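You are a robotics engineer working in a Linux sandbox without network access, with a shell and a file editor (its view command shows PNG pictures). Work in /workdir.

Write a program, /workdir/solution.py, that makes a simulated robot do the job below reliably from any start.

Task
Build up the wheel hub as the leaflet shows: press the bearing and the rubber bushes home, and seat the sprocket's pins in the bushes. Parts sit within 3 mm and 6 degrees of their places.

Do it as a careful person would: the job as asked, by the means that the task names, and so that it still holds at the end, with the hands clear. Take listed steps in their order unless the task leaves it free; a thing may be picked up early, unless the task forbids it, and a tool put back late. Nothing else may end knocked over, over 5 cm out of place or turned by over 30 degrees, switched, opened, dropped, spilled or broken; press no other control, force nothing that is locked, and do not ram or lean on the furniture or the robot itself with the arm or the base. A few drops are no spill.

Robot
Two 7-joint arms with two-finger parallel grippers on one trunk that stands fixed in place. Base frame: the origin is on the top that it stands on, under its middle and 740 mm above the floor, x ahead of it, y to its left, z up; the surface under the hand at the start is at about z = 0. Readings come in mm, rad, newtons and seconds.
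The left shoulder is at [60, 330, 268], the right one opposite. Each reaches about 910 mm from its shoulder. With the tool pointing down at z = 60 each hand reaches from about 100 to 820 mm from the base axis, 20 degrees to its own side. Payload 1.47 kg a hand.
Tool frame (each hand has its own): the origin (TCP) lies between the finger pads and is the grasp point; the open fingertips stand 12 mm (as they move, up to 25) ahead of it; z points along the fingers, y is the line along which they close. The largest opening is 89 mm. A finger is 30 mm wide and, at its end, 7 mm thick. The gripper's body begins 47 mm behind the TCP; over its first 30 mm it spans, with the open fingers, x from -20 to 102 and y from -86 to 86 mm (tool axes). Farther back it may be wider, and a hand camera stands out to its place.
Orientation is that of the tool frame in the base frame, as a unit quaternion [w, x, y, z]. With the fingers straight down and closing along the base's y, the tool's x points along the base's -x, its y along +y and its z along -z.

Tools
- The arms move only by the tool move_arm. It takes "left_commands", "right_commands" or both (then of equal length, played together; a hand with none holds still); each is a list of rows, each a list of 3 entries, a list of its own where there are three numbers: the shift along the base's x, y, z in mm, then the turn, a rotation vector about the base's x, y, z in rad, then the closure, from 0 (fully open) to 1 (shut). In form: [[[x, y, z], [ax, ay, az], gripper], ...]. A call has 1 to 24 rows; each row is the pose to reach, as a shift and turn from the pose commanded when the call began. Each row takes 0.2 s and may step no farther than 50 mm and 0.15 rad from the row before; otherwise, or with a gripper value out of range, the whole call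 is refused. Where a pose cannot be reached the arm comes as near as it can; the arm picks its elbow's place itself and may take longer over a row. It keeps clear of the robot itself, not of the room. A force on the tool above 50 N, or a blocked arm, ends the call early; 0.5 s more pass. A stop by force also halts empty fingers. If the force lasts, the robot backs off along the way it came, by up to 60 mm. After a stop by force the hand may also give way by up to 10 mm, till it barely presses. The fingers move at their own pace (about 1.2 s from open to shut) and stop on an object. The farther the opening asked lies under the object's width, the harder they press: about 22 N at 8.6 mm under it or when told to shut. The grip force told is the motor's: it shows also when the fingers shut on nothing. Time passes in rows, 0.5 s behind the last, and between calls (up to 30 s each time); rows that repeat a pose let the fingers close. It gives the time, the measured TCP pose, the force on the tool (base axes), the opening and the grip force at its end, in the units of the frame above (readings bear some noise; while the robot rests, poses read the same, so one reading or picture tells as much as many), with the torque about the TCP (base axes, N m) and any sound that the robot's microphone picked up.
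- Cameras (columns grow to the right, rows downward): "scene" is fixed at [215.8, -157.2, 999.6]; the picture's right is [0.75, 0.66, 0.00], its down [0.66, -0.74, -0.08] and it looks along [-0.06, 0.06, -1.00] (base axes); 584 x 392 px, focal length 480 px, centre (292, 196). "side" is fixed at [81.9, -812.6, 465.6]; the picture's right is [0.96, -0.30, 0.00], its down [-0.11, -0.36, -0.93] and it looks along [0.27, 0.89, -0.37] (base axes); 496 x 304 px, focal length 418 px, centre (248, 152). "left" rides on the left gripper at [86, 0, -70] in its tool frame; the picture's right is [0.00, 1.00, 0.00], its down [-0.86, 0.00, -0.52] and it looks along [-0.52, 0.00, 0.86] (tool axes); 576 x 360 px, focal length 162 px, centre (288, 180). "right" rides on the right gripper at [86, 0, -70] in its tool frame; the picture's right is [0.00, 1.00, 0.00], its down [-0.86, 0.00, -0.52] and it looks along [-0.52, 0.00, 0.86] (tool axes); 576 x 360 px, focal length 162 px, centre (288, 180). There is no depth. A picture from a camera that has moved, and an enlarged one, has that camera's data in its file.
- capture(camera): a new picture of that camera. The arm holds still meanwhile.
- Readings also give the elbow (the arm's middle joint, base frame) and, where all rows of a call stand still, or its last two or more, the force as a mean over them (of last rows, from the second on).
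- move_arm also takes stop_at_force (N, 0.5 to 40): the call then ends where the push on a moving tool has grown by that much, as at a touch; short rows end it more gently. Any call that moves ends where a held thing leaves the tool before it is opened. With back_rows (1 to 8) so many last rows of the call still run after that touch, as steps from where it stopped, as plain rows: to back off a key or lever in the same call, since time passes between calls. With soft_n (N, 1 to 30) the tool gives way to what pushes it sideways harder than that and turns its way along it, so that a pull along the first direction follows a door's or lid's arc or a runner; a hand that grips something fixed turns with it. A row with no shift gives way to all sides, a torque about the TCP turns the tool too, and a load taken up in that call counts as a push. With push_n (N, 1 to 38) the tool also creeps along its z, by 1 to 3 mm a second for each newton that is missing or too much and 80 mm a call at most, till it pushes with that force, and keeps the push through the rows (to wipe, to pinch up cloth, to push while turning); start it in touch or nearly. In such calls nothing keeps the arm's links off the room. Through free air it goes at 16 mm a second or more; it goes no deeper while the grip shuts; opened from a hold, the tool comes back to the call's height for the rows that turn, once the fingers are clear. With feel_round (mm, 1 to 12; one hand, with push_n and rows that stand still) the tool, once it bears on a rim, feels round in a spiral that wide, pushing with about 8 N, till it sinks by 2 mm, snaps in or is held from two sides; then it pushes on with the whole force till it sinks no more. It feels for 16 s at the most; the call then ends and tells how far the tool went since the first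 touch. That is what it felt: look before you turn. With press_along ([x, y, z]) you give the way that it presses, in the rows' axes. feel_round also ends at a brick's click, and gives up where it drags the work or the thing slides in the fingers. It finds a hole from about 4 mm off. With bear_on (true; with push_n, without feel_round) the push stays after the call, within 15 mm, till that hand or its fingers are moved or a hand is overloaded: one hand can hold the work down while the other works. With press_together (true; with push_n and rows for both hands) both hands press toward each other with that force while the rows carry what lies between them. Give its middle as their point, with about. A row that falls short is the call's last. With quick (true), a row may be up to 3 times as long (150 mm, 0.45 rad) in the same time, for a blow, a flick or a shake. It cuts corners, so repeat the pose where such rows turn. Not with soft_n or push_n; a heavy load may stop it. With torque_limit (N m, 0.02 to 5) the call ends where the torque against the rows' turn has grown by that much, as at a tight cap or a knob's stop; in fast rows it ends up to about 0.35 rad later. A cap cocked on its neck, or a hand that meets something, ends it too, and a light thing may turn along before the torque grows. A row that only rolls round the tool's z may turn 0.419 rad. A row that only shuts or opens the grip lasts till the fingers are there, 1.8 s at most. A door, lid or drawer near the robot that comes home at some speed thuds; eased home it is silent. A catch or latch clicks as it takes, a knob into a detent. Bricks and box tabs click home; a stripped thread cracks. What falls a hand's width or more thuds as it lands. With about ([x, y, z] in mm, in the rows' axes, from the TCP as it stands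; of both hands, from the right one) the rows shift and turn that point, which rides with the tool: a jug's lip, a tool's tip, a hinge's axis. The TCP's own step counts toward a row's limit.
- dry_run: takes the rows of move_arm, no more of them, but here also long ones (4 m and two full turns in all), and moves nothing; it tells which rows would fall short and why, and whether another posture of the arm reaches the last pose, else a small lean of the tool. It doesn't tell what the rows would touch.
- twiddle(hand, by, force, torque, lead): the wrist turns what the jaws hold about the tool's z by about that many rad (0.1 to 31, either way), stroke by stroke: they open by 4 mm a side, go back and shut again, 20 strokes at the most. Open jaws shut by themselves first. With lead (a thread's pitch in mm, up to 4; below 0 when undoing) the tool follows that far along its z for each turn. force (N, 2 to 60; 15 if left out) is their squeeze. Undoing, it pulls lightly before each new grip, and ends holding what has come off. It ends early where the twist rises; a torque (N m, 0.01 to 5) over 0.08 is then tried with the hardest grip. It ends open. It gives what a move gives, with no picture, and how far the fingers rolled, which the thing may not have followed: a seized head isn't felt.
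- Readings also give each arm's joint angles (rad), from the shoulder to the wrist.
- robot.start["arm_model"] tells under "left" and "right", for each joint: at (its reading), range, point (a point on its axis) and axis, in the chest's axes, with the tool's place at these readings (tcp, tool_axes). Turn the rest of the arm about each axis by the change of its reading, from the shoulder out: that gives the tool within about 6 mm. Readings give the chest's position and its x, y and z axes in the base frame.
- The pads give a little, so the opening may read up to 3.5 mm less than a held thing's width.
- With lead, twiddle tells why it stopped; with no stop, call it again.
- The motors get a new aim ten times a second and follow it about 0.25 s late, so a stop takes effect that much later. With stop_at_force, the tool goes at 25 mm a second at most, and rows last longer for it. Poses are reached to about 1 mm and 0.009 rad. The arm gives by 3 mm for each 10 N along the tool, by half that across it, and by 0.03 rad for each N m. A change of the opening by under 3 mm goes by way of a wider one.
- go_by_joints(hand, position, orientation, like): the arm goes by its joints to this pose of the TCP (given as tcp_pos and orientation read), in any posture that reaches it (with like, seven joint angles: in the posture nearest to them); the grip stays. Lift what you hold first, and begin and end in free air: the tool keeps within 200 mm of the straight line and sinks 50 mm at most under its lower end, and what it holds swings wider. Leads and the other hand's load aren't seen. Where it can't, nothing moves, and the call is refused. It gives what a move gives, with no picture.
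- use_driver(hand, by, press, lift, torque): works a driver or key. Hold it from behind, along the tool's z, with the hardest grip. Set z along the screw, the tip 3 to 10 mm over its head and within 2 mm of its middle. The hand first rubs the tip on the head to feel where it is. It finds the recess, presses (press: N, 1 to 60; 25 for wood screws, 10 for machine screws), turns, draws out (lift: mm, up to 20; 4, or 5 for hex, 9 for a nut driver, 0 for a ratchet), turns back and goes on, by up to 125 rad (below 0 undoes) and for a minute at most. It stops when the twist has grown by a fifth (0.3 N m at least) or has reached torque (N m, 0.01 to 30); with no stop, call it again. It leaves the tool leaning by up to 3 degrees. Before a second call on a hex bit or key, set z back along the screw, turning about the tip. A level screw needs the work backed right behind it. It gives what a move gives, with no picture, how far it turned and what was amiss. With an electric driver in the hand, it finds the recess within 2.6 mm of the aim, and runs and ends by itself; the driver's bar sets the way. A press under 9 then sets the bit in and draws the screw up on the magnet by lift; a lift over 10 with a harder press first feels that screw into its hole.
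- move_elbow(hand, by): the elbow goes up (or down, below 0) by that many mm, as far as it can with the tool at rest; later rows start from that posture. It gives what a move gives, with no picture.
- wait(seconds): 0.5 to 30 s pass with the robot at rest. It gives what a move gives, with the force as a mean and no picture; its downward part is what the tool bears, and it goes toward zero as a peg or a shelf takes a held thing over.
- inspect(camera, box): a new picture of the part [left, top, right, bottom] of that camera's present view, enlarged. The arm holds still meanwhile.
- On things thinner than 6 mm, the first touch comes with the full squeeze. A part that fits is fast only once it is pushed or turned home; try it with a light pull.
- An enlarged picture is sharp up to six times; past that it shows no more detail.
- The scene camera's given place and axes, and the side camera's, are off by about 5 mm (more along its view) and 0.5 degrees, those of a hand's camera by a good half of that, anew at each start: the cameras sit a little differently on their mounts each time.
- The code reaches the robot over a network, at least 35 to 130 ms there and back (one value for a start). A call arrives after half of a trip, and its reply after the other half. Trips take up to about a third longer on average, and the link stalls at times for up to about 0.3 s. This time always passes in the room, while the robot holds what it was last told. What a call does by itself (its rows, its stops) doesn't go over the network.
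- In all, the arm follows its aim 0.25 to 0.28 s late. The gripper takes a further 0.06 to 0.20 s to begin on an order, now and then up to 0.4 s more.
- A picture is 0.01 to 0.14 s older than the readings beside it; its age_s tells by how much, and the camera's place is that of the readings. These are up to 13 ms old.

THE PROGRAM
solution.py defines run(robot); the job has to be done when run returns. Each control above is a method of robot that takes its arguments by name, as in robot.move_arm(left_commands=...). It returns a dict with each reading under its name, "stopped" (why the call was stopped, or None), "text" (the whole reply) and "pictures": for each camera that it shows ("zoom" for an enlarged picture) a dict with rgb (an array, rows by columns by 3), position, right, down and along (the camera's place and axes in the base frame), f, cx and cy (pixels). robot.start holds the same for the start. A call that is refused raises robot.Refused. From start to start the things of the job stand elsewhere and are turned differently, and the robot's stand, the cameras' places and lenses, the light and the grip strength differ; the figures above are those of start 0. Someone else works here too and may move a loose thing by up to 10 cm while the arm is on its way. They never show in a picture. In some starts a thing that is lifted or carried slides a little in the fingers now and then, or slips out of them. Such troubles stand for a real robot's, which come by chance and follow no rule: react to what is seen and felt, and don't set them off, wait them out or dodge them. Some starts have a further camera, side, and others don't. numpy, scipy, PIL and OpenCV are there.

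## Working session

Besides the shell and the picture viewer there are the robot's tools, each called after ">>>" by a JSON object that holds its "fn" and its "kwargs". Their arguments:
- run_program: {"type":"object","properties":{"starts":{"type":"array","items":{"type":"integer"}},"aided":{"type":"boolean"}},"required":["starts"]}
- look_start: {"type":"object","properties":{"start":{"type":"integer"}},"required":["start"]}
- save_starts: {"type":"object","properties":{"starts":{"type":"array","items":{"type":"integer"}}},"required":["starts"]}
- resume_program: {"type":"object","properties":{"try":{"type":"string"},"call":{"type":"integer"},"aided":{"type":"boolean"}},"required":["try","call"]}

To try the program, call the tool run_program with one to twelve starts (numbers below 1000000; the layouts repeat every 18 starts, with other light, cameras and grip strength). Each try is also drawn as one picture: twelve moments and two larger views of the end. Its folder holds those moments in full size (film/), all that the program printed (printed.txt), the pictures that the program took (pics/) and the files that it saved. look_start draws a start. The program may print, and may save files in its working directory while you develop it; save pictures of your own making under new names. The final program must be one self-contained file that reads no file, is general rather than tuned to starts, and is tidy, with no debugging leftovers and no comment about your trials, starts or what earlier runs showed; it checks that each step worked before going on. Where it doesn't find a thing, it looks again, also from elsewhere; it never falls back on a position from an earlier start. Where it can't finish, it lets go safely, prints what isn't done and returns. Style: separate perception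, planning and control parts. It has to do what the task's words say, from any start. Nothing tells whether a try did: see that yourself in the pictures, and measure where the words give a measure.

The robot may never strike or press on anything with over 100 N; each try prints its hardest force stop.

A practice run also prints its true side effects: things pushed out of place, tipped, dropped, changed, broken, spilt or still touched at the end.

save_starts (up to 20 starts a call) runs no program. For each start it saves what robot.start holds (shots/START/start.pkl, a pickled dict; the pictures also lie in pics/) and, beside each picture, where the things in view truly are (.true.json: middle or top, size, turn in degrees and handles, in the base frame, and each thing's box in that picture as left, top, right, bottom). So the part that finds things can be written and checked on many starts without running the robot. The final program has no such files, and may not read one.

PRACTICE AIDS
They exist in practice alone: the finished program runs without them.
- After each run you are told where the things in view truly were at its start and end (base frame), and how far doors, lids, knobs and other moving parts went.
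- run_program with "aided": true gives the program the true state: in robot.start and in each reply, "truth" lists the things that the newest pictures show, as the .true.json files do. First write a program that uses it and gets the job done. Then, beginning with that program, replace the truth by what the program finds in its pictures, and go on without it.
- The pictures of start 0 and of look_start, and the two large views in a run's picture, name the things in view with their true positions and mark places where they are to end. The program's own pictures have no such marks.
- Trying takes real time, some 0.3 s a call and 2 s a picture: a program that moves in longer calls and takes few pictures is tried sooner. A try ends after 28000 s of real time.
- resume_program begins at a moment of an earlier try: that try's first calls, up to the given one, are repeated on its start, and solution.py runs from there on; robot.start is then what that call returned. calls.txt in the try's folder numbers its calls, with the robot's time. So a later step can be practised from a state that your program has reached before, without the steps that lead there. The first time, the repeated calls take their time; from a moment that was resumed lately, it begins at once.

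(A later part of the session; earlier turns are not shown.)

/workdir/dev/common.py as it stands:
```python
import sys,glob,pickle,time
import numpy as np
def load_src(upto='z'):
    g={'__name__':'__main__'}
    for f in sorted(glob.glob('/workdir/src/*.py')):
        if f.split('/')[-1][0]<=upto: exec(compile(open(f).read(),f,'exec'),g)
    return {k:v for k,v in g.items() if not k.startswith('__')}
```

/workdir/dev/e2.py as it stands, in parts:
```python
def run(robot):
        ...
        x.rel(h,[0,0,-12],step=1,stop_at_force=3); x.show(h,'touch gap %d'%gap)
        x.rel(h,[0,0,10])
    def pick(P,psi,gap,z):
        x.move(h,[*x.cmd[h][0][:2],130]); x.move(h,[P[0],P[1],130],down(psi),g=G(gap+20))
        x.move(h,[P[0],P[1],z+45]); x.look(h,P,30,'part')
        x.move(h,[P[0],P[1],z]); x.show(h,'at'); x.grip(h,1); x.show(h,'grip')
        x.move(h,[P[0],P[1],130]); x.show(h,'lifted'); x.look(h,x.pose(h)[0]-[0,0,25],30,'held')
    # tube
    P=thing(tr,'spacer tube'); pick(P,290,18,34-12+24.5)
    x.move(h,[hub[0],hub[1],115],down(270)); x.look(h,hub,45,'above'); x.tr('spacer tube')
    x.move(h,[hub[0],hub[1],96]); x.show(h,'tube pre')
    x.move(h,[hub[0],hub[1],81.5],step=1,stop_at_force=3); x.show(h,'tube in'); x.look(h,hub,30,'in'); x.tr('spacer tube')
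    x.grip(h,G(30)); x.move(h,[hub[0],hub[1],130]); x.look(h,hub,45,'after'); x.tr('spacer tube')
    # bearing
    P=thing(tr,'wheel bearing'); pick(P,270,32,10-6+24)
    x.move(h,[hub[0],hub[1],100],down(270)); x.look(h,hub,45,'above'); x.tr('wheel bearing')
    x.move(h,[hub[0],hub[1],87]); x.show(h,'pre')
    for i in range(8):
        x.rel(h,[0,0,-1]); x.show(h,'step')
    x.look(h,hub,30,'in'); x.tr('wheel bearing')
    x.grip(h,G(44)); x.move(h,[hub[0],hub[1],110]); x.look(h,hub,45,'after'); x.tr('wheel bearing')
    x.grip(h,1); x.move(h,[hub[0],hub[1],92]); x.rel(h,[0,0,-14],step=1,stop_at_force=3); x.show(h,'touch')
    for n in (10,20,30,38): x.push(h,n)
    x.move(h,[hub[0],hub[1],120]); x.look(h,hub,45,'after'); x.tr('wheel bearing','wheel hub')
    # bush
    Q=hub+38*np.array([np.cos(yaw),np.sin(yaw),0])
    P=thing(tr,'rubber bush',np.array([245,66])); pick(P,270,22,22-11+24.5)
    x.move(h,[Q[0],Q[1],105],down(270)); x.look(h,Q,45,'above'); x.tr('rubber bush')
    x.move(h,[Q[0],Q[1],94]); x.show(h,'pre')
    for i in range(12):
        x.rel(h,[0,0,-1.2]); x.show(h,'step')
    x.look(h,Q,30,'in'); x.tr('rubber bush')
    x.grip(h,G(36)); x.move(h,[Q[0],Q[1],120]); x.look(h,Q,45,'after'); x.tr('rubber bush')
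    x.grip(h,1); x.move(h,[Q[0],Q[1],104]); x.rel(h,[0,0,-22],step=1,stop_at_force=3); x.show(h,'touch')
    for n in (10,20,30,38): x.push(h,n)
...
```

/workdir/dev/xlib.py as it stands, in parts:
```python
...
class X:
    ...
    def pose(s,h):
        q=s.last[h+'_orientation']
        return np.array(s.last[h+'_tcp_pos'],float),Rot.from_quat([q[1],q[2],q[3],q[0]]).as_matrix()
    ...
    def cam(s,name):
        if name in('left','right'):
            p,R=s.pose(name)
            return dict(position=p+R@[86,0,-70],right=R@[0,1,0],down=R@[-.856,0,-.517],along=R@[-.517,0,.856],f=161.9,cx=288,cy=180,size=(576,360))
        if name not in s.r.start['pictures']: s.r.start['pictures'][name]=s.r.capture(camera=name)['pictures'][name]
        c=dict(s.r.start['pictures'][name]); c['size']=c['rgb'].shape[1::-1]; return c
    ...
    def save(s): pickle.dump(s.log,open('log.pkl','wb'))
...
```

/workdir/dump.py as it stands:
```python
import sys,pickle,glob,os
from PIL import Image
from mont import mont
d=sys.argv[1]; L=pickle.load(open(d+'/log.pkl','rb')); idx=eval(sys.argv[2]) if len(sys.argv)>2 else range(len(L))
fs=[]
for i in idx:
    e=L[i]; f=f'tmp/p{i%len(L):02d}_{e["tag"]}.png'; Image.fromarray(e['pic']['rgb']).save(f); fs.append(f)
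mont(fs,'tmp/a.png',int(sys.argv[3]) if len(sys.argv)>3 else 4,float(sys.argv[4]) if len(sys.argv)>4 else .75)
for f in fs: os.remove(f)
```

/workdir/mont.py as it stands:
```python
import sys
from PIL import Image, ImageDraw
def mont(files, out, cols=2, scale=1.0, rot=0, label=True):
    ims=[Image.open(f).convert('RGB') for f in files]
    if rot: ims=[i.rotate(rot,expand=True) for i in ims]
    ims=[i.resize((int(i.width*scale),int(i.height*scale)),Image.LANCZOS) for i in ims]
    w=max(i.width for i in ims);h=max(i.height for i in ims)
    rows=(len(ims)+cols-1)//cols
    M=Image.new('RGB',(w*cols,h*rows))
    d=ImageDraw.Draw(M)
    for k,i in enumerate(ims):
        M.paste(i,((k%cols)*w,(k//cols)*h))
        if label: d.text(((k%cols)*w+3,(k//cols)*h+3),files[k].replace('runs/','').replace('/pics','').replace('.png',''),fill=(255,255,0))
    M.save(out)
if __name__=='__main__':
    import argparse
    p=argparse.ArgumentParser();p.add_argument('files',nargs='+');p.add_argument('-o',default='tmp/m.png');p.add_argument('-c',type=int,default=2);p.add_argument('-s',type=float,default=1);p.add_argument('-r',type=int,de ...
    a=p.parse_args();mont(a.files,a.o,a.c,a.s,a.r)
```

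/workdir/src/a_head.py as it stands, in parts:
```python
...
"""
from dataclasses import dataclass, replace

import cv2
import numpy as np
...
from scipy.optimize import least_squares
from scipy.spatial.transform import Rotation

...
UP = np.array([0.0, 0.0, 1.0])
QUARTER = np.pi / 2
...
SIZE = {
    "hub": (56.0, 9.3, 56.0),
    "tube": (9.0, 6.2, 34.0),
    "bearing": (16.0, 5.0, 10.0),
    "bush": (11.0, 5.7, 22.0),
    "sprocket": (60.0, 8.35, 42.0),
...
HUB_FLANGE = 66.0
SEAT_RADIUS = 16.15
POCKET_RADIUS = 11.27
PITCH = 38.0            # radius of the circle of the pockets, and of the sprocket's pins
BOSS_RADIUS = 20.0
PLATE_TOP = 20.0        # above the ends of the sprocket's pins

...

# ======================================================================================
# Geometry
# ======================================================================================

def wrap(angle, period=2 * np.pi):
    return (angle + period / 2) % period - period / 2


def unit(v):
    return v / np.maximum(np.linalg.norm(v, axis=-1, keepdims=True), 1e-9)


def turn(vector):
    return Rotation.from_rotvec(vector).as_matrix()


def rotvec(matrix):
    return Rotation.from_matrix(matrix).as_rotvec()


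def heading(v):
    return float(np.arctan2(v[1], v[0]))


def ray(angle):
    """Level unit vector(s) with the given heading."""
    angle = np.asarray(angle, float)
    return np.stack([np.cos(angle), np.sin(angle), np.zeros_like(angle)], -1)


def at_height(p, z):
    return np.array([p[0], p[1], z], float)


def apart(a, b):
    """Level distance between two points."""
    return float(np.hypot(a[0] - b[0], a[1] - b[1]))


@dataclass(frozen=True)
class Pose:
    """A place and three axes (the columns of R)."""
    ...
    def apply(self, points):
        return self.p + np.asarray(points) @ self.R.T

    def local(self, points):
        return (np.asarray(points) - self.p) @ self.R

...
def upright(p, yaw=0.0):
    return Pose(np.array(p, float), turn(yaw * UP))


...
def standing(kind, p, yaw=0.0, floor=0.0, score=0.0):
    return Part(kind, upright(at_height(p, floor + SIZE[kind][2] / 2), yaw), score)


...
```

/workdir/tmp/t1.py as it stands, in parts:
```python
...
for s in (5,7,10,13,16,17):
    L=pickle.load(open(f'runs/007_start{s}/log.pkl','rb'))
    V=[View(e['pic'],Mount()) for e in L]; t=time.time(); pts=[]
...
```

```bash
cd /workdir; python3 - <<'E'
import re
s=open('src/a_head.py').read()
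s=s.replace('''    "hub": (56.0, 9.3, 56.0),
    "tube": (9.0, 6.2, 34.0),
    "bearing": (16.0, 5.0, 10.0),''','''    "hub": (55.9, 9.3, 56.0),
    "tube": (9.0, 6.4, 34.0),
    "bearing": (16.0, 5.95, 10.0),''')
s=s.replace('''BOSS_RADIUS = 20.0
''','''SEAL_RADII = (8.8, 13.3)    # the bearing's red seal
CHAMFER = 0.9
BOSS_RADIUS = 20.0
COLLAR_RADIUS = 25.6
HOLE_RADIUS, HOLE_PITCH = 7.4, 40.0     # the sprocket's holes, between its pins
TEETH = 28
TOOTH = ([0.0, 0.19, 0.31, 0.44, 0.56, 0.69, 0.81, 1.0],        # from a tip to a valley
         [60.0, 59.5, 58.2, 56.1, 54.6, 53.5, 52.9, 52.5])
''')
s=s.replace("from dataclasses import dataclass, replace\n","from dataclasses import dataclass, replace\nfrom functools import cached_property, lru_cache\n")
s=s.replace("from scipy.spatial.transform import Rotation","from scipy.spatial import cKDTree\nfrom scipy.spatial.transform import Rotation")
s+='''

# ======================================================================================
# Solids: the parts, the hand and the robot's fixed pieces
# ======================================================================================

ORIGIN = upright([0.0, 0.0, 0.0])


def signed_distance(excess):
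    return np.linalg.norm(np.maximum(excess, 0), axis=-1) + np.minimum(excess.max(-1), 0)


@dataclass(frozen=True)
class Box:
    pose: Pose
    low: tuple
    high: tuple

    def distance(self, points):
        v = self.pose.local(points)
        return signed_distance(np.maximum(self.low - v, v - self.high))

    def surface(self, step):
        ticks = [np.linspace(a, b, int(np.ceil((b - a) / step)) + 1) for a, b in zip(self.low, self.high)]
        v = np.stack(np.meshgrid(*ticks), -1).reshape(-1, 3)
        return self.pose.apply(v[((v == self.low) | (v == self.high)).any(1)])


@dataclass(frozen=True)
class Cylinder:
    pose: Pose
    radius: float
    low: float
    high: float

    def distance(self, points):
        v = self.pose.local(points)
        axial = np.maximum(self.low - v[..., 2], v[..., 2] - self.high)
        return signed_distance(np.stack([np.hypot(v[..., 0], v[..., 1]) - self.radius, axial], -1))

    def surface(self, step):
        around = ray(np.linspace(0, 2 * np.pi, int(2 * np.pi * self.radius / step) + 4, endpoint=False))
        levels = np.linspace(self.low, self.high, int(np.ceil((self.high - self.low) / step)) + 1)
        return self.pose.apply((self.radius * around[:, None] + levels[:, None] * UP).reshape(-1, 3))


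def part_solids(part):
    radius, _, height = SIZE[part.kind]
    foot, top = -height / 2, height / 2
    if part.kind == "sprocket":
        plate = foot + PLATE_TOP
        return [Cylinder(part.pose, BOSS_RADIUS - CHAMFER, plate, top),
                Cylinder(part.pose, radius, plate - 5, plate),
                Cylinder(part.pose, PITCH + 6, foot, plate - 5)]
    solids = [Cylinder(part.pose, radius, foot, top)]
    if part.kind == "hub":
        solids.append(Cylinder(part.pose, HUB_FLANGE, foot, foot + 10))
    return solids


def fingertip(gap):
    """How far the fingertips stand ahead of the TCP at this opening."""
    return float(np.interp(gap, [0, 32, 45, 65, 89], [24.5, 24.8, 23.5, 19.5, 12.0]))


def finger_solids(tool, gap):
    tip, inner = fingertip(gap), gap / 2
    steps = [(7, tip - 12, tip, 15), (13, tip - 38, tip - 12, 15), (22, -45, tip - 38, 12)]
    return [Box(tool, (-half, min(s * inner, s * (inner + thick)), back), (half, max(s * inner, s * (inner + thick)), front))
            for s in (-1, 1) for thick, back, front, half in steps]


def hand_solids(tool, gap):
    knuckles = float(np.interp(gap, [0, 36, 55, 89], [60, 70, 77, 86]))
    return finger_solids(tool, gap) + [
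        Box(tool, (-9, -inner_knuckles(gap), -45), (9, inner_knuckles(gap), -30)),
        Box(tool, (-9, -knuckles, -75), (9, knuckles, -45)),
        Box(tool, (-26, -54, -85), (32, 54, -45)),
        Box(tool, (-58, -54, -185), (40, 56, -85)),
        Box(tool, (40, -15, -128), (80, 15, -90)),
        Box(tool, (76, -15, -102), (114, 15, -65)),
    ]


def inner_knuckles(gap):
    return gap / 2 + 36


POST = [Cylinder(ORIGIN, 50, 0, 40), Cylinder(ORIGIN, 31, 40, 88), Box(ORIGIN, (-105, -26, 88), (70, 26, 106)),
        Cylinder(Pose(np.array([-5.0, 0.0, 106.0]), turn([0.0, -0.226, 0.0])), 20, 0, 600)]
SHOULDER = {"left": np.array([60.0, 330.0, 268.0]), "right": np.array([60.0, -330.0, 268.0])}
ARM_BASES = [Cylinder(upright(at_height(p, 0)), radius, 0, top)
             for p in SHOULDER.values() for radius, top in ((64, 12), (54, 330))]
'''
open('src/a_head.py','w').write(s)
E
cat > src/b_view.py <<'E'


# ======================================================================================
# Perception: pictures
# ======================================================================================

class Mount:
    """How a camera really sits, as a shift and a turn in its own axes."""

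    def __init__(self):
        self.offset = np.zeros(6)
        self.measured = False


class View:
    """A picture with its camera, and the robot's solids that hide a part of it.
    The camera's pose follows the mount's calibration."""

    def __init__(self, picture, mount, screens=()):
        self.rgb = np.asarray(picture["rgb"], np.float32)
        axes = np.array([picture["right"], picture["down"], picture["along"]], float).T
        self.given = Pose(np.array(picture["position"], float), Rotation.from_matrix(axes).as_matrix())
        self.f = float(picture["f"])
        self.centre = np.array([picture["cx"], picture["cy"]], float) - 0.5
        self.size = self.rgb.shape[1], self.rgb.shape[0]
        self.mount = mount
        self.screens = [*screens, *POST]

    @property
    def camera(self):
        return self.given @ Pose(self.mount.offset[:3], turn(self.mount.offset[3:]))

    @cached_property
    def tone(self):
        """Log brightness, in which an edge is as strong in shadow as in light."""
        return np.log(self.rgb + 20)

    @cached_property
    def edges(self):
        return edge_field(self.tone)

    def project(self, points):
        v = self.camera.local(points)
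        return self.centre + self.f * v[..., :2] / np.maximum(v[..., 2:], 1e-3)

    def pixels_per_mm(self, point):
        return self.f / max(self.camera.local(point)[2], 20.0)

    def sees(self, uv, margin=2):
        width, height = self.size
        return ((uv[..., 0] > margin) & (uv[..., 0] < width - 1 - margin)
                & (uv[..., 1] > margin) & (uv[..., 1] < height - 1 - margin))

    def hidden(self, points, solids, margin):
        """Which points lie behind one of the solids, grown by the margin."""
        eye = self.camera.p
        hidden = np.zeros(len(points), bool)
        toward = unit(eye - points)
        for solid in solids:
            near, far = np.zeros(len(points)), np.linalg.norm(eye - points, axis=1)
            for _ in range(22):     # the distance to a convex solid has one minimum along a ray
                probes = np.stack([(near + far) / 2 - 0.02, (near + far) / 2 + 0.02])
                before, after = solid.distance(points + probes[..., None] * toward)
                near, far = np.where(after < before, probes[0], near), np.where(after < before, far, probes[1])
                if (far - near).max() < 1.0:
                    break
            hidden |= np.minimum(before, after) < margin
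        return hidden

    def plane(self, z):
        """Homography from (x, y) at height z to pixels."""
        camera = self.camera
        lens = np.array([[self.f, 0, self.centre[0]], [0, self.f, self.centre[1]], [0, 0, 1]])
        return lens @ camera.R.T @ np.array([[1, 0, -camera.p[0]], [0, 1, -camera.p[1]], [0, 0, z - camera.p[2]]])

    def from_above(self, grid, z):
        """The tone as a map of the plane at height z."""
        shrink = grid.cell * self.f / max(self.camera.p[2] - z, 20.0)
        image = cv2.GaussianBlur(self.tone, (0, 0), 0.35 * shrink) if shrink > 1.5 else self.tone
        return cv2.warpPerspective(image, self.plane(z) @ grid.to_world, grid.shape[::-1],
                                   flags=cv2.INTER_LINEAR | cv2.WARP_INVERSE_MAP, borderMode=cv2.BORDER_REPLICATE)

    def covers(self, grid, z):
        """Which cells at height z the picture shows."""
        points = grid.points(z)[::6, ::6]
        flat = points.reshape(-1, 3)
        shown = self.sees(self.project(flat)) & (self.camera.local(flat)[:, 2] > 1)
        shown[shown] = ~self.hidden(flat[shown], self.screens, 1.0) if shown.any() else False
        coarse = shown.reshape(points.shape[:2])
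        rows, columns = (np.minimum((np.arange(n) + 3) // 6, m - 1) for n, m in zip(grid.shape, coarse.shape))
        return coarse[np.ix_(rows, columns)]


class Grid:
    """Cells over a rectangle of the table: rows go along y, columns along x."""

    def __init__(self, low, high, cell):
        self.low, self.cell = np.array(low[:2], float), cell
        self.shape = tuple(int((high[k] - low[k]) / cell) + 1 for k in (1, 0))
        self.to_world = np.array([[cell, 0, low[0]], [0, cell, low[1]], [0, 0, 1]], float)

    def points(self, z=0.0):
        rows, columns = np.indices(self.shape)
        return np.stack([self.low[0] + self.cell * columns, self.low[1] + self.cell * rows,
                         np.full(self.shape, float(z))], -1)

    def peaks(self, scores, least, spacing, most):
        """The best local maxima of a map, as (place, row, column)."""
        width = 2 * int(spacing / self.cell) + 1
        rows, columns = np.nonzero((scores >= ndimage.maximum_filter(scores, width)) & (scores > least))
        order = np.argsort(-scores[rows, columns])[:most]
        return [(np.array([*(self.low + self.cell * np.array([c, r])), 0.0]), r, c)
                for r, c in zip(rows[order], columns[order])]


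def sample(image, uv):
    """Values of an image at the pixel places uv, of any shape."""
    flat = uv.reshape(-1, 2).astype(np.float32)
    padded = np.resize(flat, (-(-len(flat) // 1024), 1024, 2))
    values = cv2.remap(image, padded, None, cv2.INTER_LINEAR, borderMode=cv2.BORDER_REPLICATE)
    return values.reshape(-1, *image.shape[2:])[:len(flat)].reshape(*uv.shape[:-1], *image.shape[2:])


def channel_sum(image):
    return cv2.transform(image, np.ones((1, 3), np.float32))


def edge_field(tone):
    """Cosine and sine of twice the direction across the edges; near 0 where there is no edge."""
    smooth = cv2.GaussianBlur(tone, (0, 0), 0.8)
    gx, gy = (cv2.Sobel(smooth, -1, dx, 1 - dx, scale=0.125) for dx in (1, 0))
    xx, yy, xy = channel_sum(gx * gx), channel_sum(gy * gy), channel_sum(gx * gy)
    floor = np.clip(12 * np.median(xx + yy), 0.02 ** 2, 0.06 ** 2)
    return np.dstack([xx - yy, 2 * xy]) / (xx + yy + floor)[..., None]


def raised_points(reference, partners, top=275.0):
    """Stereo by a sweep of level planes: the points that stand above the table,
    in the frame of the reference camera."""
    def blur(a):
        return cv2.boxFilter(a, -1, (5, 5))

    def detail(image):
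        mean = blur(image)
        return mean, np.maximum(blur(channel_sum(image * image)) - channel_sum(mean * mean), 0)

    camera = reference.camera
    heights = camera.p[2] - 1 / np.linspace(1 / (camera.p[2] + 10), 1 / (camera.p[2] - top), 110)
    base = cv2.GaussianBlur(reference.rgb, (0, 0), 0.7)
    others = [cv2.GaussianBlur(view.rgb, (0, 0), 0.7) for view in partners]
    base_mean, base_variance = detail(base)
    agreement = np.zeros((len(heights), *base_variance.shape), np.float32)
    for level, z in enumerate(heights):
        for view, image in zip(partners, others):
            warp = view.plane(z) @ np.linalg.inv(reference.plane(z))
            moved = cv2.warpPerspective(image, warp, reference.size, flags=cv2.INTER_LINEAR | cv2.WARP_INVERSE_MAP)
            mean, variance = detail(moved)
            shared = blur(channel_sum(base * moved)) - channel_sum(base_mean * mean)
            colour = channel_sum(cv2.absdiff(base_mean, mean)) / (channel_sum(base_mean + mean) + 60)
            agreement[level] += (2 * shared / (base_variance + variance + 12) - colour) / len(partners)
    best = agreement.argmax(0)
    score = agreement.max(0)
    on_table = agreement[heights < 9].max(0)
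    for near in range(-3, 4):
        np.put_along_axis(agreement, np.clip(best + near, 0, len(heights) - 1)[None], -1, 0)
    sure = (score > 0.6) & (score > on_table + 0.15) & (score > agreement.max(0) + 0.08) & (heights[best] > 14)
    levels = np.where(sure, best, -100).astype(np.int16)
    cv2.filterSpeckles(levels, -100, 25, 2)
    rows, columns = np.nonzero(levels >= 0)
    rays = np.c_[(np.c_[columns, rows] - reference.centre) / reference.f, np.ones(len(rows))]
    return rays * ((heights[levels[rows, columns]] - camera.p[2]) / (rays @ camera.R[2]))[:, None]
E
cat > src/c_fit.py <<'E'


# ======================================================================================
# Perception: fitting a part's outline to pictures
# ======================================================================================

def arc(radius, z, centre=(0, 0), start=0.0, end=2 * np.pi):
    """Points along an arc, with their tangents."""
    count = int(np.clip((end - start) * radius / 1.8, 3, 96))
    angles = start + (end - start) * (np.arange(count) + 0.5) / count
    return at_height(centre, z) + radius * ray(angles), ray(angles + QUARTER)


def teeth(z):
    def edge(angles):
        phase = np.abs(wrap(angles * TEETH)) / np.pi
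        return z * UP + np.interp(phase, *TOOTH)[:, None] * ray(angles)

    angles = 2 * np.pi / TEETH * (np.arange(TEETH)[:, None] + [-0.24, -0.17, 0.17, 0.24, 0.5]).ravel()
    return edge(angles), unit(edge(angles + 0.004) - edge(angles - 0.004))


def outline(part, eye):
    """The edges that a part turns toward the eye, as points and tangents in the base frame."""
    radius, bore, height = SIZE[part.kind]
    top = height / 2
    if part.kind == "hub":
        lines = [arc(radius, top), arc(SEAT_RADIUS, top)]
        lines += [arc(POCKET_RADIUS, top, PITCH * ray(k * QUARTER)) for k in range(4)]
    elif part.kind == "sprocket":
        plate = PLATE_TOP - top
        lines = [teeth(plate), arc(BOSS_RADIUS - CHAMFER, top), arc(bore, top), arc(COLLAR_RADIUS, plate)]
        lines += [arc(HOLE_RADIUS, plate, HOLE_PITCH * ray((k + 0.5) * QUARTER)) for k in range(4)]
    else:
        eye = part.pose.local(eye)
        end = np.copysign(1.0, eye[2])
        shoulder = end * (top - CHAMFER)
        facing, spread = heading(eye), np.arccos(min(1.0, radius / np.hypot(eye[0], eye[1])))
        lines = [arc(radius, shoulder, start=facing + spread, end=facing + 2 * np.pi - spread)]
        if spread > 0.3:
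            along = np.linspace(-shoulder, shoulder, int(height / 2.5))[:, None] * UP
            lines += [(radius * ray(facing + side * spread) + along, np.tile(UP, (len(along), 1))) for side in (-1, 1)]
            lines.append(arc(radius, -shoulder, start=facing - spread, end=facing + spread))
        if abs(eye[2]) - top > 0.3 * np.hypot(eye[0], eye[1]):
            lines += [arc(r, end * top) for r in (bore, *(SEAL_RADII if part.kind == "bearing" else ()))]
    points, tangents = (np.concatenate(column) for column in zip(*lines))
    return part.pose.apply(points), tangents @ part.pose.R.T


def visible_outline(view, parts, others=()):
    """The outline of a group of parts, without what they or anything else hide."""
    points, tangents = [], []
    for part in parts:
        p, t = outline(part, view.camera.p)
        own = part_solids(part)[:1] if part.kind == "sprocket" else []
        fellows = [solid for other in parts if other is not part for solid in part_solids(other)]
        around = [solid for other in others for solid in part_solids(other)]
        keep = view.sees(view.project(p), 3)
        if keep.any():
            keep[keep] = ~(view.hidden(p[keep], own + fellows, -0.4) | view.hidden(p[keep], view.screens + around, 1.2))
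        points.append(p[keep])
        tangents.append(t[keep])
    return np.concatenate(points), np.concatenate(tangents)


def across(view, points, tangents):
    """Pixel places of outline points, and the picture's direction across the outline."""
    uv = view.project(points)
    along = unit(view.project(points + 0.1 * tangents) - uv)
    return uv, along[..., ::-1] * [1, -1]


def edge_match(view, uv, normals):
    """From 1 where the picture has an edge that runs as expected to 0 or less where not."""
    field = sample(view.edges, uv)
    nx, ny = normals[..., 0], normals[..., 1]
    return (field[..., 0] * (nx * nx - ny * ny) + field[..., 1] * 2 * nx * ny) * view.sees(uv)


def nearest_edges(view, uv, normals, reach):
    """Along each normal, the clearest edge within reach: its pixel place and its weight."""
    steps = np.arange(-reach - 2.0, reach + 2.01, 0.5)
    profile = sample(view.tone, uv[:, None] + steps[:, None] * normals[:, None])
    slope = np.linalg.norm(ndimage.gaussian_filter1d(profile, 1.6, axis=1, order=1), axis=-1)
    crest = (slope[:, 1:-1] >= slope[:, :-2]) & (slope[:, 1:-1] > slope[:, 2:]) & (np.abs(steps[1:-1]) <= reach)
    merit = crest * np.sqrt(slope[:, 1:-1]) * np.exp(-0.7 * (steps[1:-1] / reach) ** 2)
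    rows, k = np.arange(len(uv)), merit.argmax(1) + 1
    a, b, c = slope[rows, k - 1], slope[rows, k], slope[rows, k + 1]
    found = uv + (steps[k] + 0.25 * np.clip((a - c) / (a - 2 * b + c - 1e-9), -1, 1))[:, None] * normals
    return found, np.clip(edge_match(view, found, normals), 0, 1) * crest[rows, k - 1]


ON_TABLE = (30, 30, 0, 0, 0, 0.3)       # how far a fit may shift and turn a part; 0: not at all
MOUNT_PLAY = np.array([3.0, 3.0, 3.0, 0.008, 0.008, 0.008])


def carried(parts, motion):
    return [replace(part, pose=motion @ part.pose) for part in parts]


def slide_onto(views, parts, span, axes=np.eye(3)[:2], others=()):
    """The group shifted, by up to span along two axes, to where it matches the edges best."""
    ticks = np.linspace(-span, span, 2 * int(np.clip(span / 0.7, 4, 20)) + 1)
    shifts = np.stack(np.meshgrid(ticks, ticks), -1).reshape(-1, 2) @ axes
    total = -0.5 * (np.linalg.norm(shifts, axis=1) / span) ** 2
    for view in views:
        points, tangents = visible_outline(view, parts, others)
        if len(points):
            total += edge_match(view, view.project(points + shifts[:, None]), across(view, points, tangents)[1]).sum(1)
    return carried(parts, upright(shifts[total.argmax()]))


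def fit(views, parts, play=ON_TABLE, axes=np.eye(3), others=(), mount=None, reaches=(2.5, 1.2, 0.7)):
    """Move a rigid group of parts onto the edges in the pictures, and with it the given
    mount. The first part of the group comes back with the share of its outline that was found."""
    free = np.flatnonzero(play)
    spread = np.r_[np.array(play, float)[free], MOUNT_PLAY if mount else []]
    pivot = parts[0].p

    def motion(x):
        six = np.zeros(6)
        six[free] = (x * spread)[:len(free)]
        if mount:
            mount.offset = (x * spread)[len(free):]
        rotation = turn(axes @ six[3:])
        return Pose(pivot + axes @ six[:3] - rotation @ pivot, rotation)

    x = np.r_[np.zeros(len(free)), mount.offset / MOUNT_PLAY if mount else []]
    now = motion(x)
    outlines = [(view, *visible_outline(view, carried(parts, now), others)) for view in views]
    outlines = [entry for entry in outlines if len(entry[1]) > 10]
    if not outlines:
        return replace(parts[0], score=0.0)
    for reach in reaches:
        now = motion(x)
        matches = []
        for view, points, tangents in outlines:
            uv, normals = across(view, now.apply(points), tangents @ now.R.T)
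            pixels = max(reach * view.pixels_per_mm(pivot), 1.5)
            found, weight = nearest_edges(view, uv, normals, pixels)
            matches.append((view, points, normals, found, weight * 3 / pixels))

        def misfit(x):
            now = motion(x)
            return np.concatenate([weight * ((view.project(now.apply(points)) - found) * normals).sum(1)
                                   for view, points, normals, found, weight in matches] + [x])

        x = least_squares(misfit, x, loss="cauchy", max_nfev=12).x
    now = motion(x)
    match = [edge_match(view, *across(view, now.apply(points), tangents @ now.R.T)) for view, points, tangents in outlines]
    return replace(carried(parts, now)[0], score=float(np.concatenate(match).mean()))
E
cat > dev/t_fit.py <<'E'
import pickle,sys
sys.path.insert(0,'/workdir/dev')
from common import *
globals().update(load_src())
np.set_printoptions(precision=2,suppress=True,linewidth=200)
from PIL import Image
def draw(view,parts,others=(),scale=1):
    im=cv2.resize(np.clip(255*(view.rgb/255)**.7,0,255).astype('uint8'),None,fx=scale,fy=scale)
    p,t=visible_outline(view,parts,others)
    for u in (view.project(p)+.5)*scale-.5: cv2.circle(im,tuple(np.round(u*16).astype(int)),12,(0,255,0),-1,cv2.LINE_AA,4)
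    return im
def sheet(ims,cols,out='/workdir/tmp/a.png',scale=1):
    h=max(i.shape[0] for i in ims); w=max(i.shape[1] for i in ims)
    M=np.zeros((h*-(-len(ims)//cols),w*cols,3),'uint8')
    for k,i in enumerate(ims): M[k//cols*h:k//cols*h+i.shape[0],k%cols*w:k%cols*w+i.shape[1]]=i
    Image.fromarray(cv2.resize(M,None,fx=scale,fy=scale,interpolation=cv2.INTER_AREA)).save(out)
if __name__=='__main__':
    L=pickle.load(open('runs/003_start0/log.pkl','rb'))
    m=Mount()
    V=[View(e['pic'],m,finger_solids(Pose(*e['pose']),89)) for e in L[:7]]
    t=[t for t in L[0]['truth'] if t['name']=='wheel hub'][0]; print(t)
    hub=standing('hub',np.array(t['centre'])+[3,2,0],np.radians(t['yaw']+45+3))
    t0=time.time()
    for sel in (range(7),[0,1,2],[0,1],[0,3],[1,2,4]):
        m.offset=np.zeros(6)
        h=fit([V[i] for i in sel],[hub],mount=m,reaches=(6,4,2.5,1.2,.7,.7))
        print(h.p,np.degrees(h.pose.yaw),h.score,m.offset[:3],np.degrees(m.offset[3:]),time.time()-t0)
    print([round(np.degrees(Pose(*e['pose']).yaw)) for e in L[:7]])
    sheet([draw(v,[h]) for v in V[:6]],3,scale=.8)
E
python3 dev/t_fit.py
```

```text
{'name': 'wheel hub', 'centre': [279.0, -41.0, 28.0], 'size': [132.0, 132.0, 56.0], 'yaw': 176.0, 'tilt': 0, 'foot_top_z': [0.0, 56.0]}
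[279.12 -40.73  28.  ] -138.50524830836227 0.9363976895524815 [0.54 2.91 1.42] [-0.07  0.4  -0.28] 0.24189090728759766
[279.11 -40.69  28.  ] -137.70297992123392 0.9376948404711972 [-0.08  3.23  1.42] [ 0.    0.65 -1.06] 0.3246445655822754
[278.99 -40.77  28.  ] -138.91963522637835 0.9439656223615764 [1.6  2.98 1.4 ] [-0.04  0.05  0.  ] 0.38536596298217773
[279.06 -40.91  28.  ] -138.89281026175894 0.9484843901663396 [1.33 3.18 1.54] [ 0.01  0.09 -0.  ] 0.4440138339996338
[279.1  -40.55  28.  ] -138.7966660359523 0.9359535425785154 [0.93 3.65 1.4 ] [ 0.11  0.23 -0.04] 0.5209050178527832
[-180, -90, 0, 60, 0, -90, 180]
```

View /workdir/tmp/a.png

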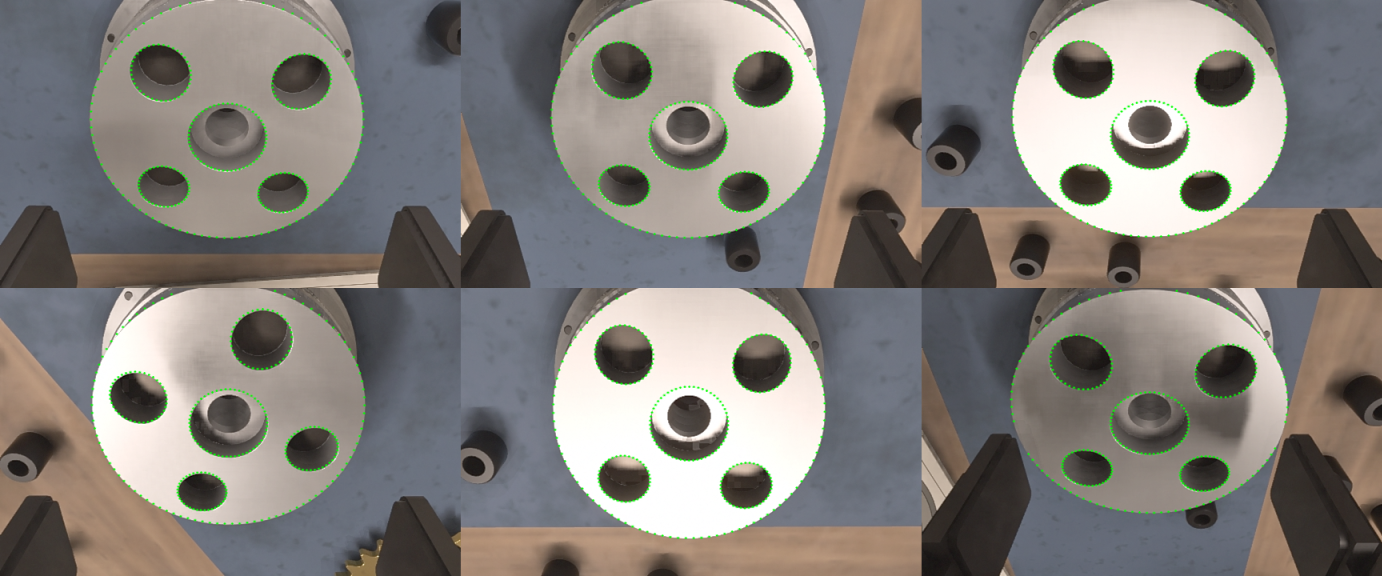

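```bash
cd /workdir; cat > src/d_find.py <<'E'


# ======================================================================================
# Perception: finding the parts
# ======================================================================================

# The circles by which a flat-topped part is first spotted: (height, radius) of those round
# its axis, and (height, radius, pitch, angle from the part's yaw) of its four holes.
RINGS = {"hub": [(56.0, 55.9), (56.0, SEAT_RADIUS)],
         "sprocket": [(42.0, BOSS_RADIUS - CHAMFER), (42.0, 8.35), (PLATE_TOP, COLLAR_RADIUS)],
         "bearing": [(10.0, SEAL_RADII[0]), (10.0, SEAL_RADII[1]), (9.0, 16.0)]}
HOLES = {"hub": (56.0, POCKET_RADIUS, PITCH, 0.0), "sprocket": (PLATE_TOP, HOLE_RADIUS, HOLE_PITCH, QUARTER / 2)}
LEAST_SCORE = {"hub": 0.45, "sprocket": 0.4, "bearing": 0.4, "bush": 0.4, "tube": 0.4}


def polar_grid(radius, cell):
    ticks = np.arange(-int(radius / cell) - 2, int(radius / cell) + 3) * cell
    x, y = np.meshgrid(ticks, ticks)
    return np.hypot(x, y), np.arctan2(y, x)


def ring_map(field, radius, cell):
    """How well the edges round each cell form a circle of this radius."""
    distance, angle = polar_grid(radius, cell)
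    band = np.maximum(0, 1 - np.abs(distance - radius) / (1.2 * cell))
    kernels = [(band * wave(2 * angle) / band.sum()).astype(np.float32) for wave in (np.cos, np.sin)]
    return sum(cv2.filter2D(field[..., k], -1, kernels[k]) for k in (0, 1))


def band_mean(image, inner, outer, cell):
    distance, _ = polar_grid(outer, cell)
    band = ((distance >= inner) & (distance <= outer)).astype(np.float32)
    return cv2.filter2D(image, -1, band / band.sum())


def pooled(views, grid, z, measure):
    """The mean of a map over the pictures that show each cell."""
    total, count = 0.0, 0.0
    for view in views:
        shown = view.covers(grid, z)
        if shown.any():
            total, count = total + measure(view) * shown, count + shown
    return total / (count + 0.05) + np.zeros(grid.shape, np.float32)


def spot_flat(views, grid, kind, most):
    """Likely poses of the hub, the sprocket or the bearing."""
    def rings(z, radius):
        return pooled(views, grid, z, lambda view: ring_map(edge_field(view.from_above(grid, z)), radius, grid.cell))

    score = sum(rings(z, radius) for z, radius in RINGS[kind]) / len(RINGS[kind])
    yaws = np.zeros(grid.shape)
    if kind in HOLES:
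        z, radius, pitch, phase = HOLES[kind]
        holes, best = rings(z, radius).astype(np.float32), np.full(grid.shape, -1.0)
        for yaw in np.linspace(0, QUARTER, 36, endpoint=False):
            offsets = pitch / grid.cell * ray(yaw + phase + QUARTER * np.arange(4))
            four = sum(cv2.warpAffine(holes, np.array([[1, 0, -dx], [0, 1, -dy]]), grid.shape[::-1]) for dx, dy, _ in offsets) / 4
            yaws, best = np.where(four > best, yaw, yaws), np.maximum(four, best)
        score = (score + best) / 2
    return [standing(kind, place, yaws[row, column]) for place, row, column in grid.peaks(score, 0.1, 12, most)]


def spot_dark(views, grid, most, floor=0.0):
    """Places of dark things about as big as a bush or the tube."""
    def darkness(view):
        light = view.from_above(grid, floor + 13).max(2)
        return band_mean(light, 15, 23, grid.cell) - band_mean(light, 0, 9, grid.cell)

    return [place for place, _, _ in grid.peaks(pooled(views, grid, floor + 13, darkness), 0.12, 10, most)]


def colour_at(views, points):
    """Median colour of the points, over the pictures that show them."""
    seen = []
    for view in views:
        uv = view.project(points)
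        seen.append(sample(view.rgb, uv)[view.sees(uv) & ~view.hidden(points, view.screens, 1.0)])
    seen = np.concatenate(seen)
    return np.median(seen, 0) if len(seen) else np.full(3, np.nan)


def right_colour(views, part):
    """The bearing has a red seal; a bush and the tube are darker than what lies round them."""
    radius, _, height = SIZE[part.kind]
    if part.kind == "bearing":
        end = np.copysign(height / 2, part.pose.local(views[0].camera.p)[2])
        seal, race = (colour_at(views, part.pose.apply(arc(r, end)[0])) + 5 for r in (11.0, 14.4))
        return bool(seal[0] / seal[1] > 1.15 * race[0] / race[1])
    if part.kind in ("bush", "tube"):
        core = part.pose.apply(np.linspace(-0.35, 0.2, 12)[:, None] * height * UP)
        around = arc(radius + 12, part.p[2], part.p)[0]
        return bool(colour_at(views, core).max() < 0.85 * colour_at(views, around).max())
    return True


def showing(views, point):
    return [view for view in views if view.sees(view.project(point), 6) and view.camera.local(point)[2] > 20
            and not view.hidden(point[None], view.screens, 0.0)[0]]


def settle(views, guess, span, others=()):
    """The part fitted near a guess of its pose, or None if the pictures don't bear it out."""
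    views = showing(views, guess.p)
    if not views:
        return None
    play = (30, 30, 0, 0, 0, 0.3 if guess.kind in HOLES or guess.lying else 0)
    part = fit(views, slide_onto(views, [guess], span, others=others), play, others=others)
    return part if part.score > LEAST_SCORE[part.kind] and right_colour(views, part) else None


def best_of(parts):
    return max((part for part in parts if part), key=lambda part: part.score, default=None)


def find_flat(views, grid, kind, others=()):
    return best_of(settle(views, guess, 3, others) for guess in spot_flat(views, grid, kind, 4))


def find_dark(views, grid, others=(), most=16):
    """Bushes and tubes, the clearest first."""
    found = []
    for place in spot_dark(views, grid, most + 8 * len(others)):
        if any(apart(place, other.p) < SIZE[other.kind][0] + 4 for other in others):
            continue
        part = best_of(settle(views, standing(kind, place), 9, others) for kind in ("bush", "tube"))
        if part and all(apart(part.p, other.p) > 12 for other in found):
            found.append(part)
    return sorted(found, key=lambda part: -part.score)
E
cat > dev/t_find.py <<'E'
from t_fit import *
NAME={'wheel hub':'hub','spacer tube':'tube','wheel bearing':'bearing','rubber bush':'bush','sprocket':'sprocket'}
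def report(p,T):
    c=[t for t in T if t['name'] in NAME]; t=min(c,key=lambda t:apart(t['centre'],p.p)); d=apart(t['centre'],p.p)
    dy=np.degrees(wrap(p.pose.yaw-np.radians(t['yaw']+45),QUARTER)) if p.kind in HOLES else 0
    return f"{p.kind}:{p.score:.2f} "+(f"e{d:.1f}"+(f" y{dy:.1f}" if dy else '')+('' if NAME[t['name']]==p.kind else ' WRONGKIND') if d<15 else f"FALSE@{p.p[:2].round()}")
if __name__=='__main__':
  for s in (5,7,10,13,16,17):
    L=pickle.load(open(f'runs/007_start{s}/log.pkl','rb')); T=L[0]['truth0']
    for e in L: T=T+[t for t in e['truth'] if t not in T]
    M={h:Mount() for h in HANDS}
    V=[View(e['pic'],M[e['name']]) for e in L]
    g=Grid((-80,-500),(520,380),2.0); t0=time.time()
    big=[find_flat(V,g,k) for k in('hub','sprocket','bearing')]; t1=time.time()
    print(s,[report(p,T) if p else None for p in big],round(t1-t0,1))
    D=find_dark(V,g,[p for p in big if p]); print('   ',[report(p,T) for p in D],round(time.time()-t1,1))
E
python3 dev/t_find.py
```

```text
5 ['hub:0.58 e3.0 y0.7', 'sprocket:0.53 e2.8 y0.4', 'bearing:0.72 e3.1'] 4.6
    ['bush:0.74 e5.2', 'tube:0.63 e5.3', 'bush:0.61 e2.4', 'bush:0.58 e2.3', 'bush:0.54 e2.6'] 4.6
7 ['hub:0.63 e2.1 y-0.3', 'sprocket:0.77 e3.6 y-0.2', 'bearing:0.82 e2.1'] 4.6
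    ['bush:0.85 e2.1', 'bush:0.65 e2.2', 'bush:0.64 e2.5', 'bush:0.60 e2.5', 'tube:0.54 e1.9', 'tube:0.42 FALSE@[ 379. -380.]'] 4.7
10 ['hub:0.65 e1.5 y-0.2', 'sprocket:0.70 e2.1 y-0.2', 'bearing:0.61 e3.3'] 4.2
    ['bush:0.64 e0.9', 'bush:0.57 e3.8', 'tube:0.54 e2.4', 'bush:0.48 e1.9', 'tube:0.41 FALSE@[ -7. 297.]'] 4.9
13 ['hub:0.65 e1.5 y0.2', 'sprocket:0.66 e0.8 y1.0', 'bearing:0.78 e3.7'] 4.3
    ['bush:0.79 e2.2', 'bush:0.67 e3.4', 'bush:0.66 e3.9', 'tube:0.55 e3.0', 'bush:0.49 e3.9'] 4.7
16 ['hub:0.65 e3.5 y0.0', 'sprocket:0.75 e1.1 y-0.2', 'bearing:0.75 e3.0'] 4.5
    ['bush:0.75 e3.6', 'tube:0.72 e4.2', 'bush:0.69 e1.5', 'bush:0.69 e1.1', 'bush:0.67 e2.3', 'tube:0.44 FALSE@[ 380. -377.]'] 5.2
17 ['hub:0.54 e3.6 y0.1', 'sprocket:0.68 e2.7 y0.3', 'bearing:0.96 e5.0'] 4.2
    ['bush:0.68 e5.7', 'bush:0.68 e5.1', 'bush:0.64 e5.5', 'tube:0.63 e5.0', 'bush:0.51 e3.9'] 4.9
```

```bash
cd /workdir; python3 - <<'E'
import pickle
L=pickle.load(open('runs/007_start10/log.pkl','rb'))
T=L[0]['truth0']
for e in L: T=T+[t for t in e['truth'] if t not in T]
print([(t['name'],t['centre']) for t in T if t['name'] in('rubber bush','spacer tube','wheel bearing','wheel hub','sprocket')])
E
python3 dump.py runs/007_start10 "[0,1,6,7,10,11]" 3 .8
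```

```text
[('wheel hub', [232.0, -188.0, 28.0]), ('spacer tube', [326.0, 24.0, 17.0]), ('sprocket', [254.0, -347.0, 21.0]), ('wheel bearing', [3.0, -92.0, 5.0]), ('rubber bush', [107.0, -188.0, 11.0]), ('rubber bush', [192.0, 99.0, 11.0]), ('rubber bush', [44.0, -159.0, 11.0]), ('rubber bush', [90.0, -112.0, 11.0])]
```

View /workdir/tmp/a.png

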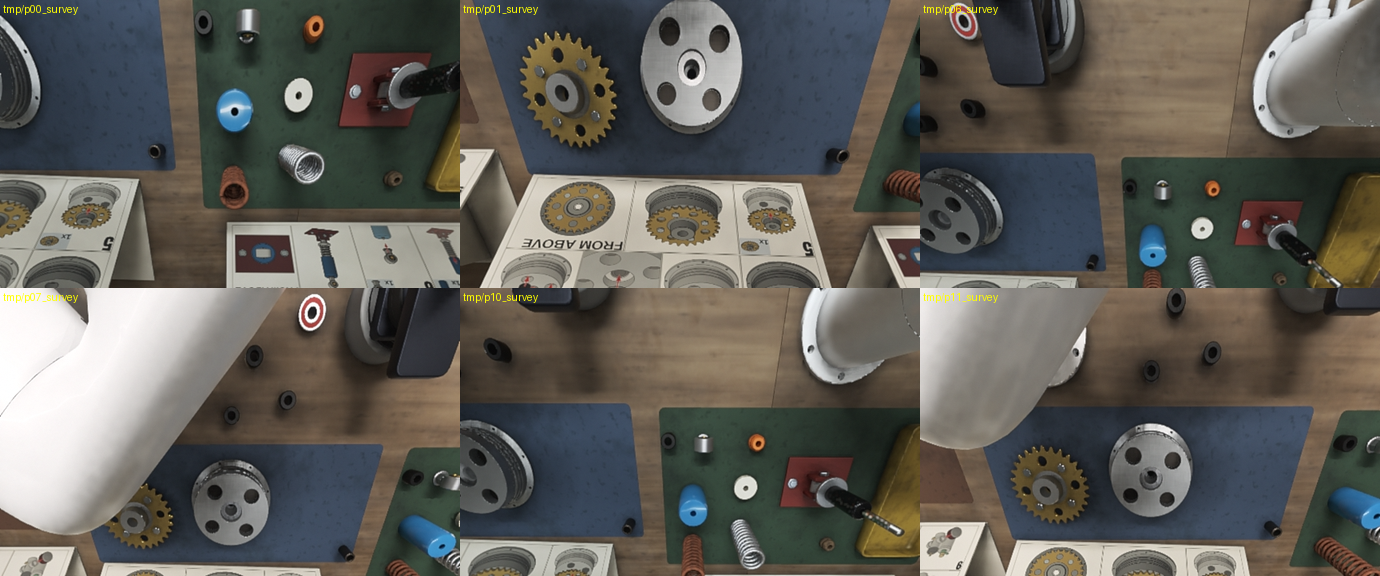

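```bash
cd /workdir; python3 - <<'E'
import sys; sys.path.insert(0,'dev')
from t_find import *
import t_fit
s=10
L=pickle.load(open(f'runs/007_start{s}/log.pkl','rb')); T=L[0]['truth0']
for e in L: T=T+[t for t in e['truth'] if t not in T]
for t in T:
    if t['name'] not in NAME: print(t['name'],t['centre'],t['size'])
M={h:Mount() for h in HANDS}
V=[View(e['pic'],M[e['name']]) for e in L]
g=Grid((-80,-500),(520,380),2.0)
print([p[:2] for p in spot_dark(V,g,40)])
P=standing('bush',(192,99)); W=showing(V,P.p)
p=fit(W,slide_onto(W,[P],9)); print(p.p,p.score,right_colour(W,p),[round(fit([w],[p]).score,2) for w in W])
ims=[]
for w in W:
    u=w.project(p.p).astype(int); im=draw(w,[p],scale=5); ims.append(im[max(0,u[1]*5-100):u[1]*5+100,max(0,u[0]*5-100):u[0]*5+100])
sheet(ims,6)
E
```

```text
wheel hub leaflet [456.0, -227.0, 133.0] [420.0, 193.0, 265.0]
carburettor leaflet [414.0, -690.0, 133.0] [420.0, 193.0, 265.0]
rusty spring [365.0, 135.0, 59.0] [36.0, 34.0, 118.0]
blue shroud [280.0, 135.0, 39.0] [44.0, 44.0, 78.0]
new spring [335.0, 220.0, 59.0] [36.0, 34.0, 118.0]
carburettor body [159.0, -690.0, 38.0] [90.0, 60.0, 76.0]
top eye [195.0, 150.0, 21.0] [27.0, 23.0, 42.0]
float chamber lid [100.0, -565.0, 17.0] [42.0, 42.0, 34.0]
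spring guide [260.0, 220.0, 9.0] [36.0, 36.0, 17.0]
damper leaflet [534.0, 335.0, 133.0] [420.0, 193.0, 265.0]
new bump stop [195.0, 230.0, 10.0] [22.0, 22.0, 20.0]
[array([  88., -110.]), array([454., 294.]), array([326.,  22.]), array([-14., 306.]), array([194.,  98.]), array([  44., -156.]), array([486., 304.]), array([464., 226.]), array([ 106., -186.]), array([ 382., -462.]), array([ 292., -342.]), array([466., 172.]), array([214., 154.]), array([520., 322.]), array([282., 212.]), array([242., 322.]), array([ 260., -386.]), array([52., 22.]), array([ 254., -358.]), array([ 266., -252.]), array([ 32., -46.]), array([ 252., -310.]), array([466., 200.]), array([  4., 380.]), array([14., 50.]), array([ 392., -182.]), array([346., 204.]), array([128., 328.]), array([ 344., -406.]), array([ 274., -284.]), array([ 196., -212.]), array([ 82., 260.]), array([ 340., -482.]), array([  20., -254.]), array([268., 326.]), array([ 344., -380.]), array([  -2., -364.]), array([112., 282.]), array([124., 352.]), array([  8., 274.])]
[192.57  98.85  11.  ] 0.6308407157268037 True [0.67, 0.69, 0.67, 0.84, 0.48, 0.83, 0.47, 0.88, 0.59, 0.85]
```

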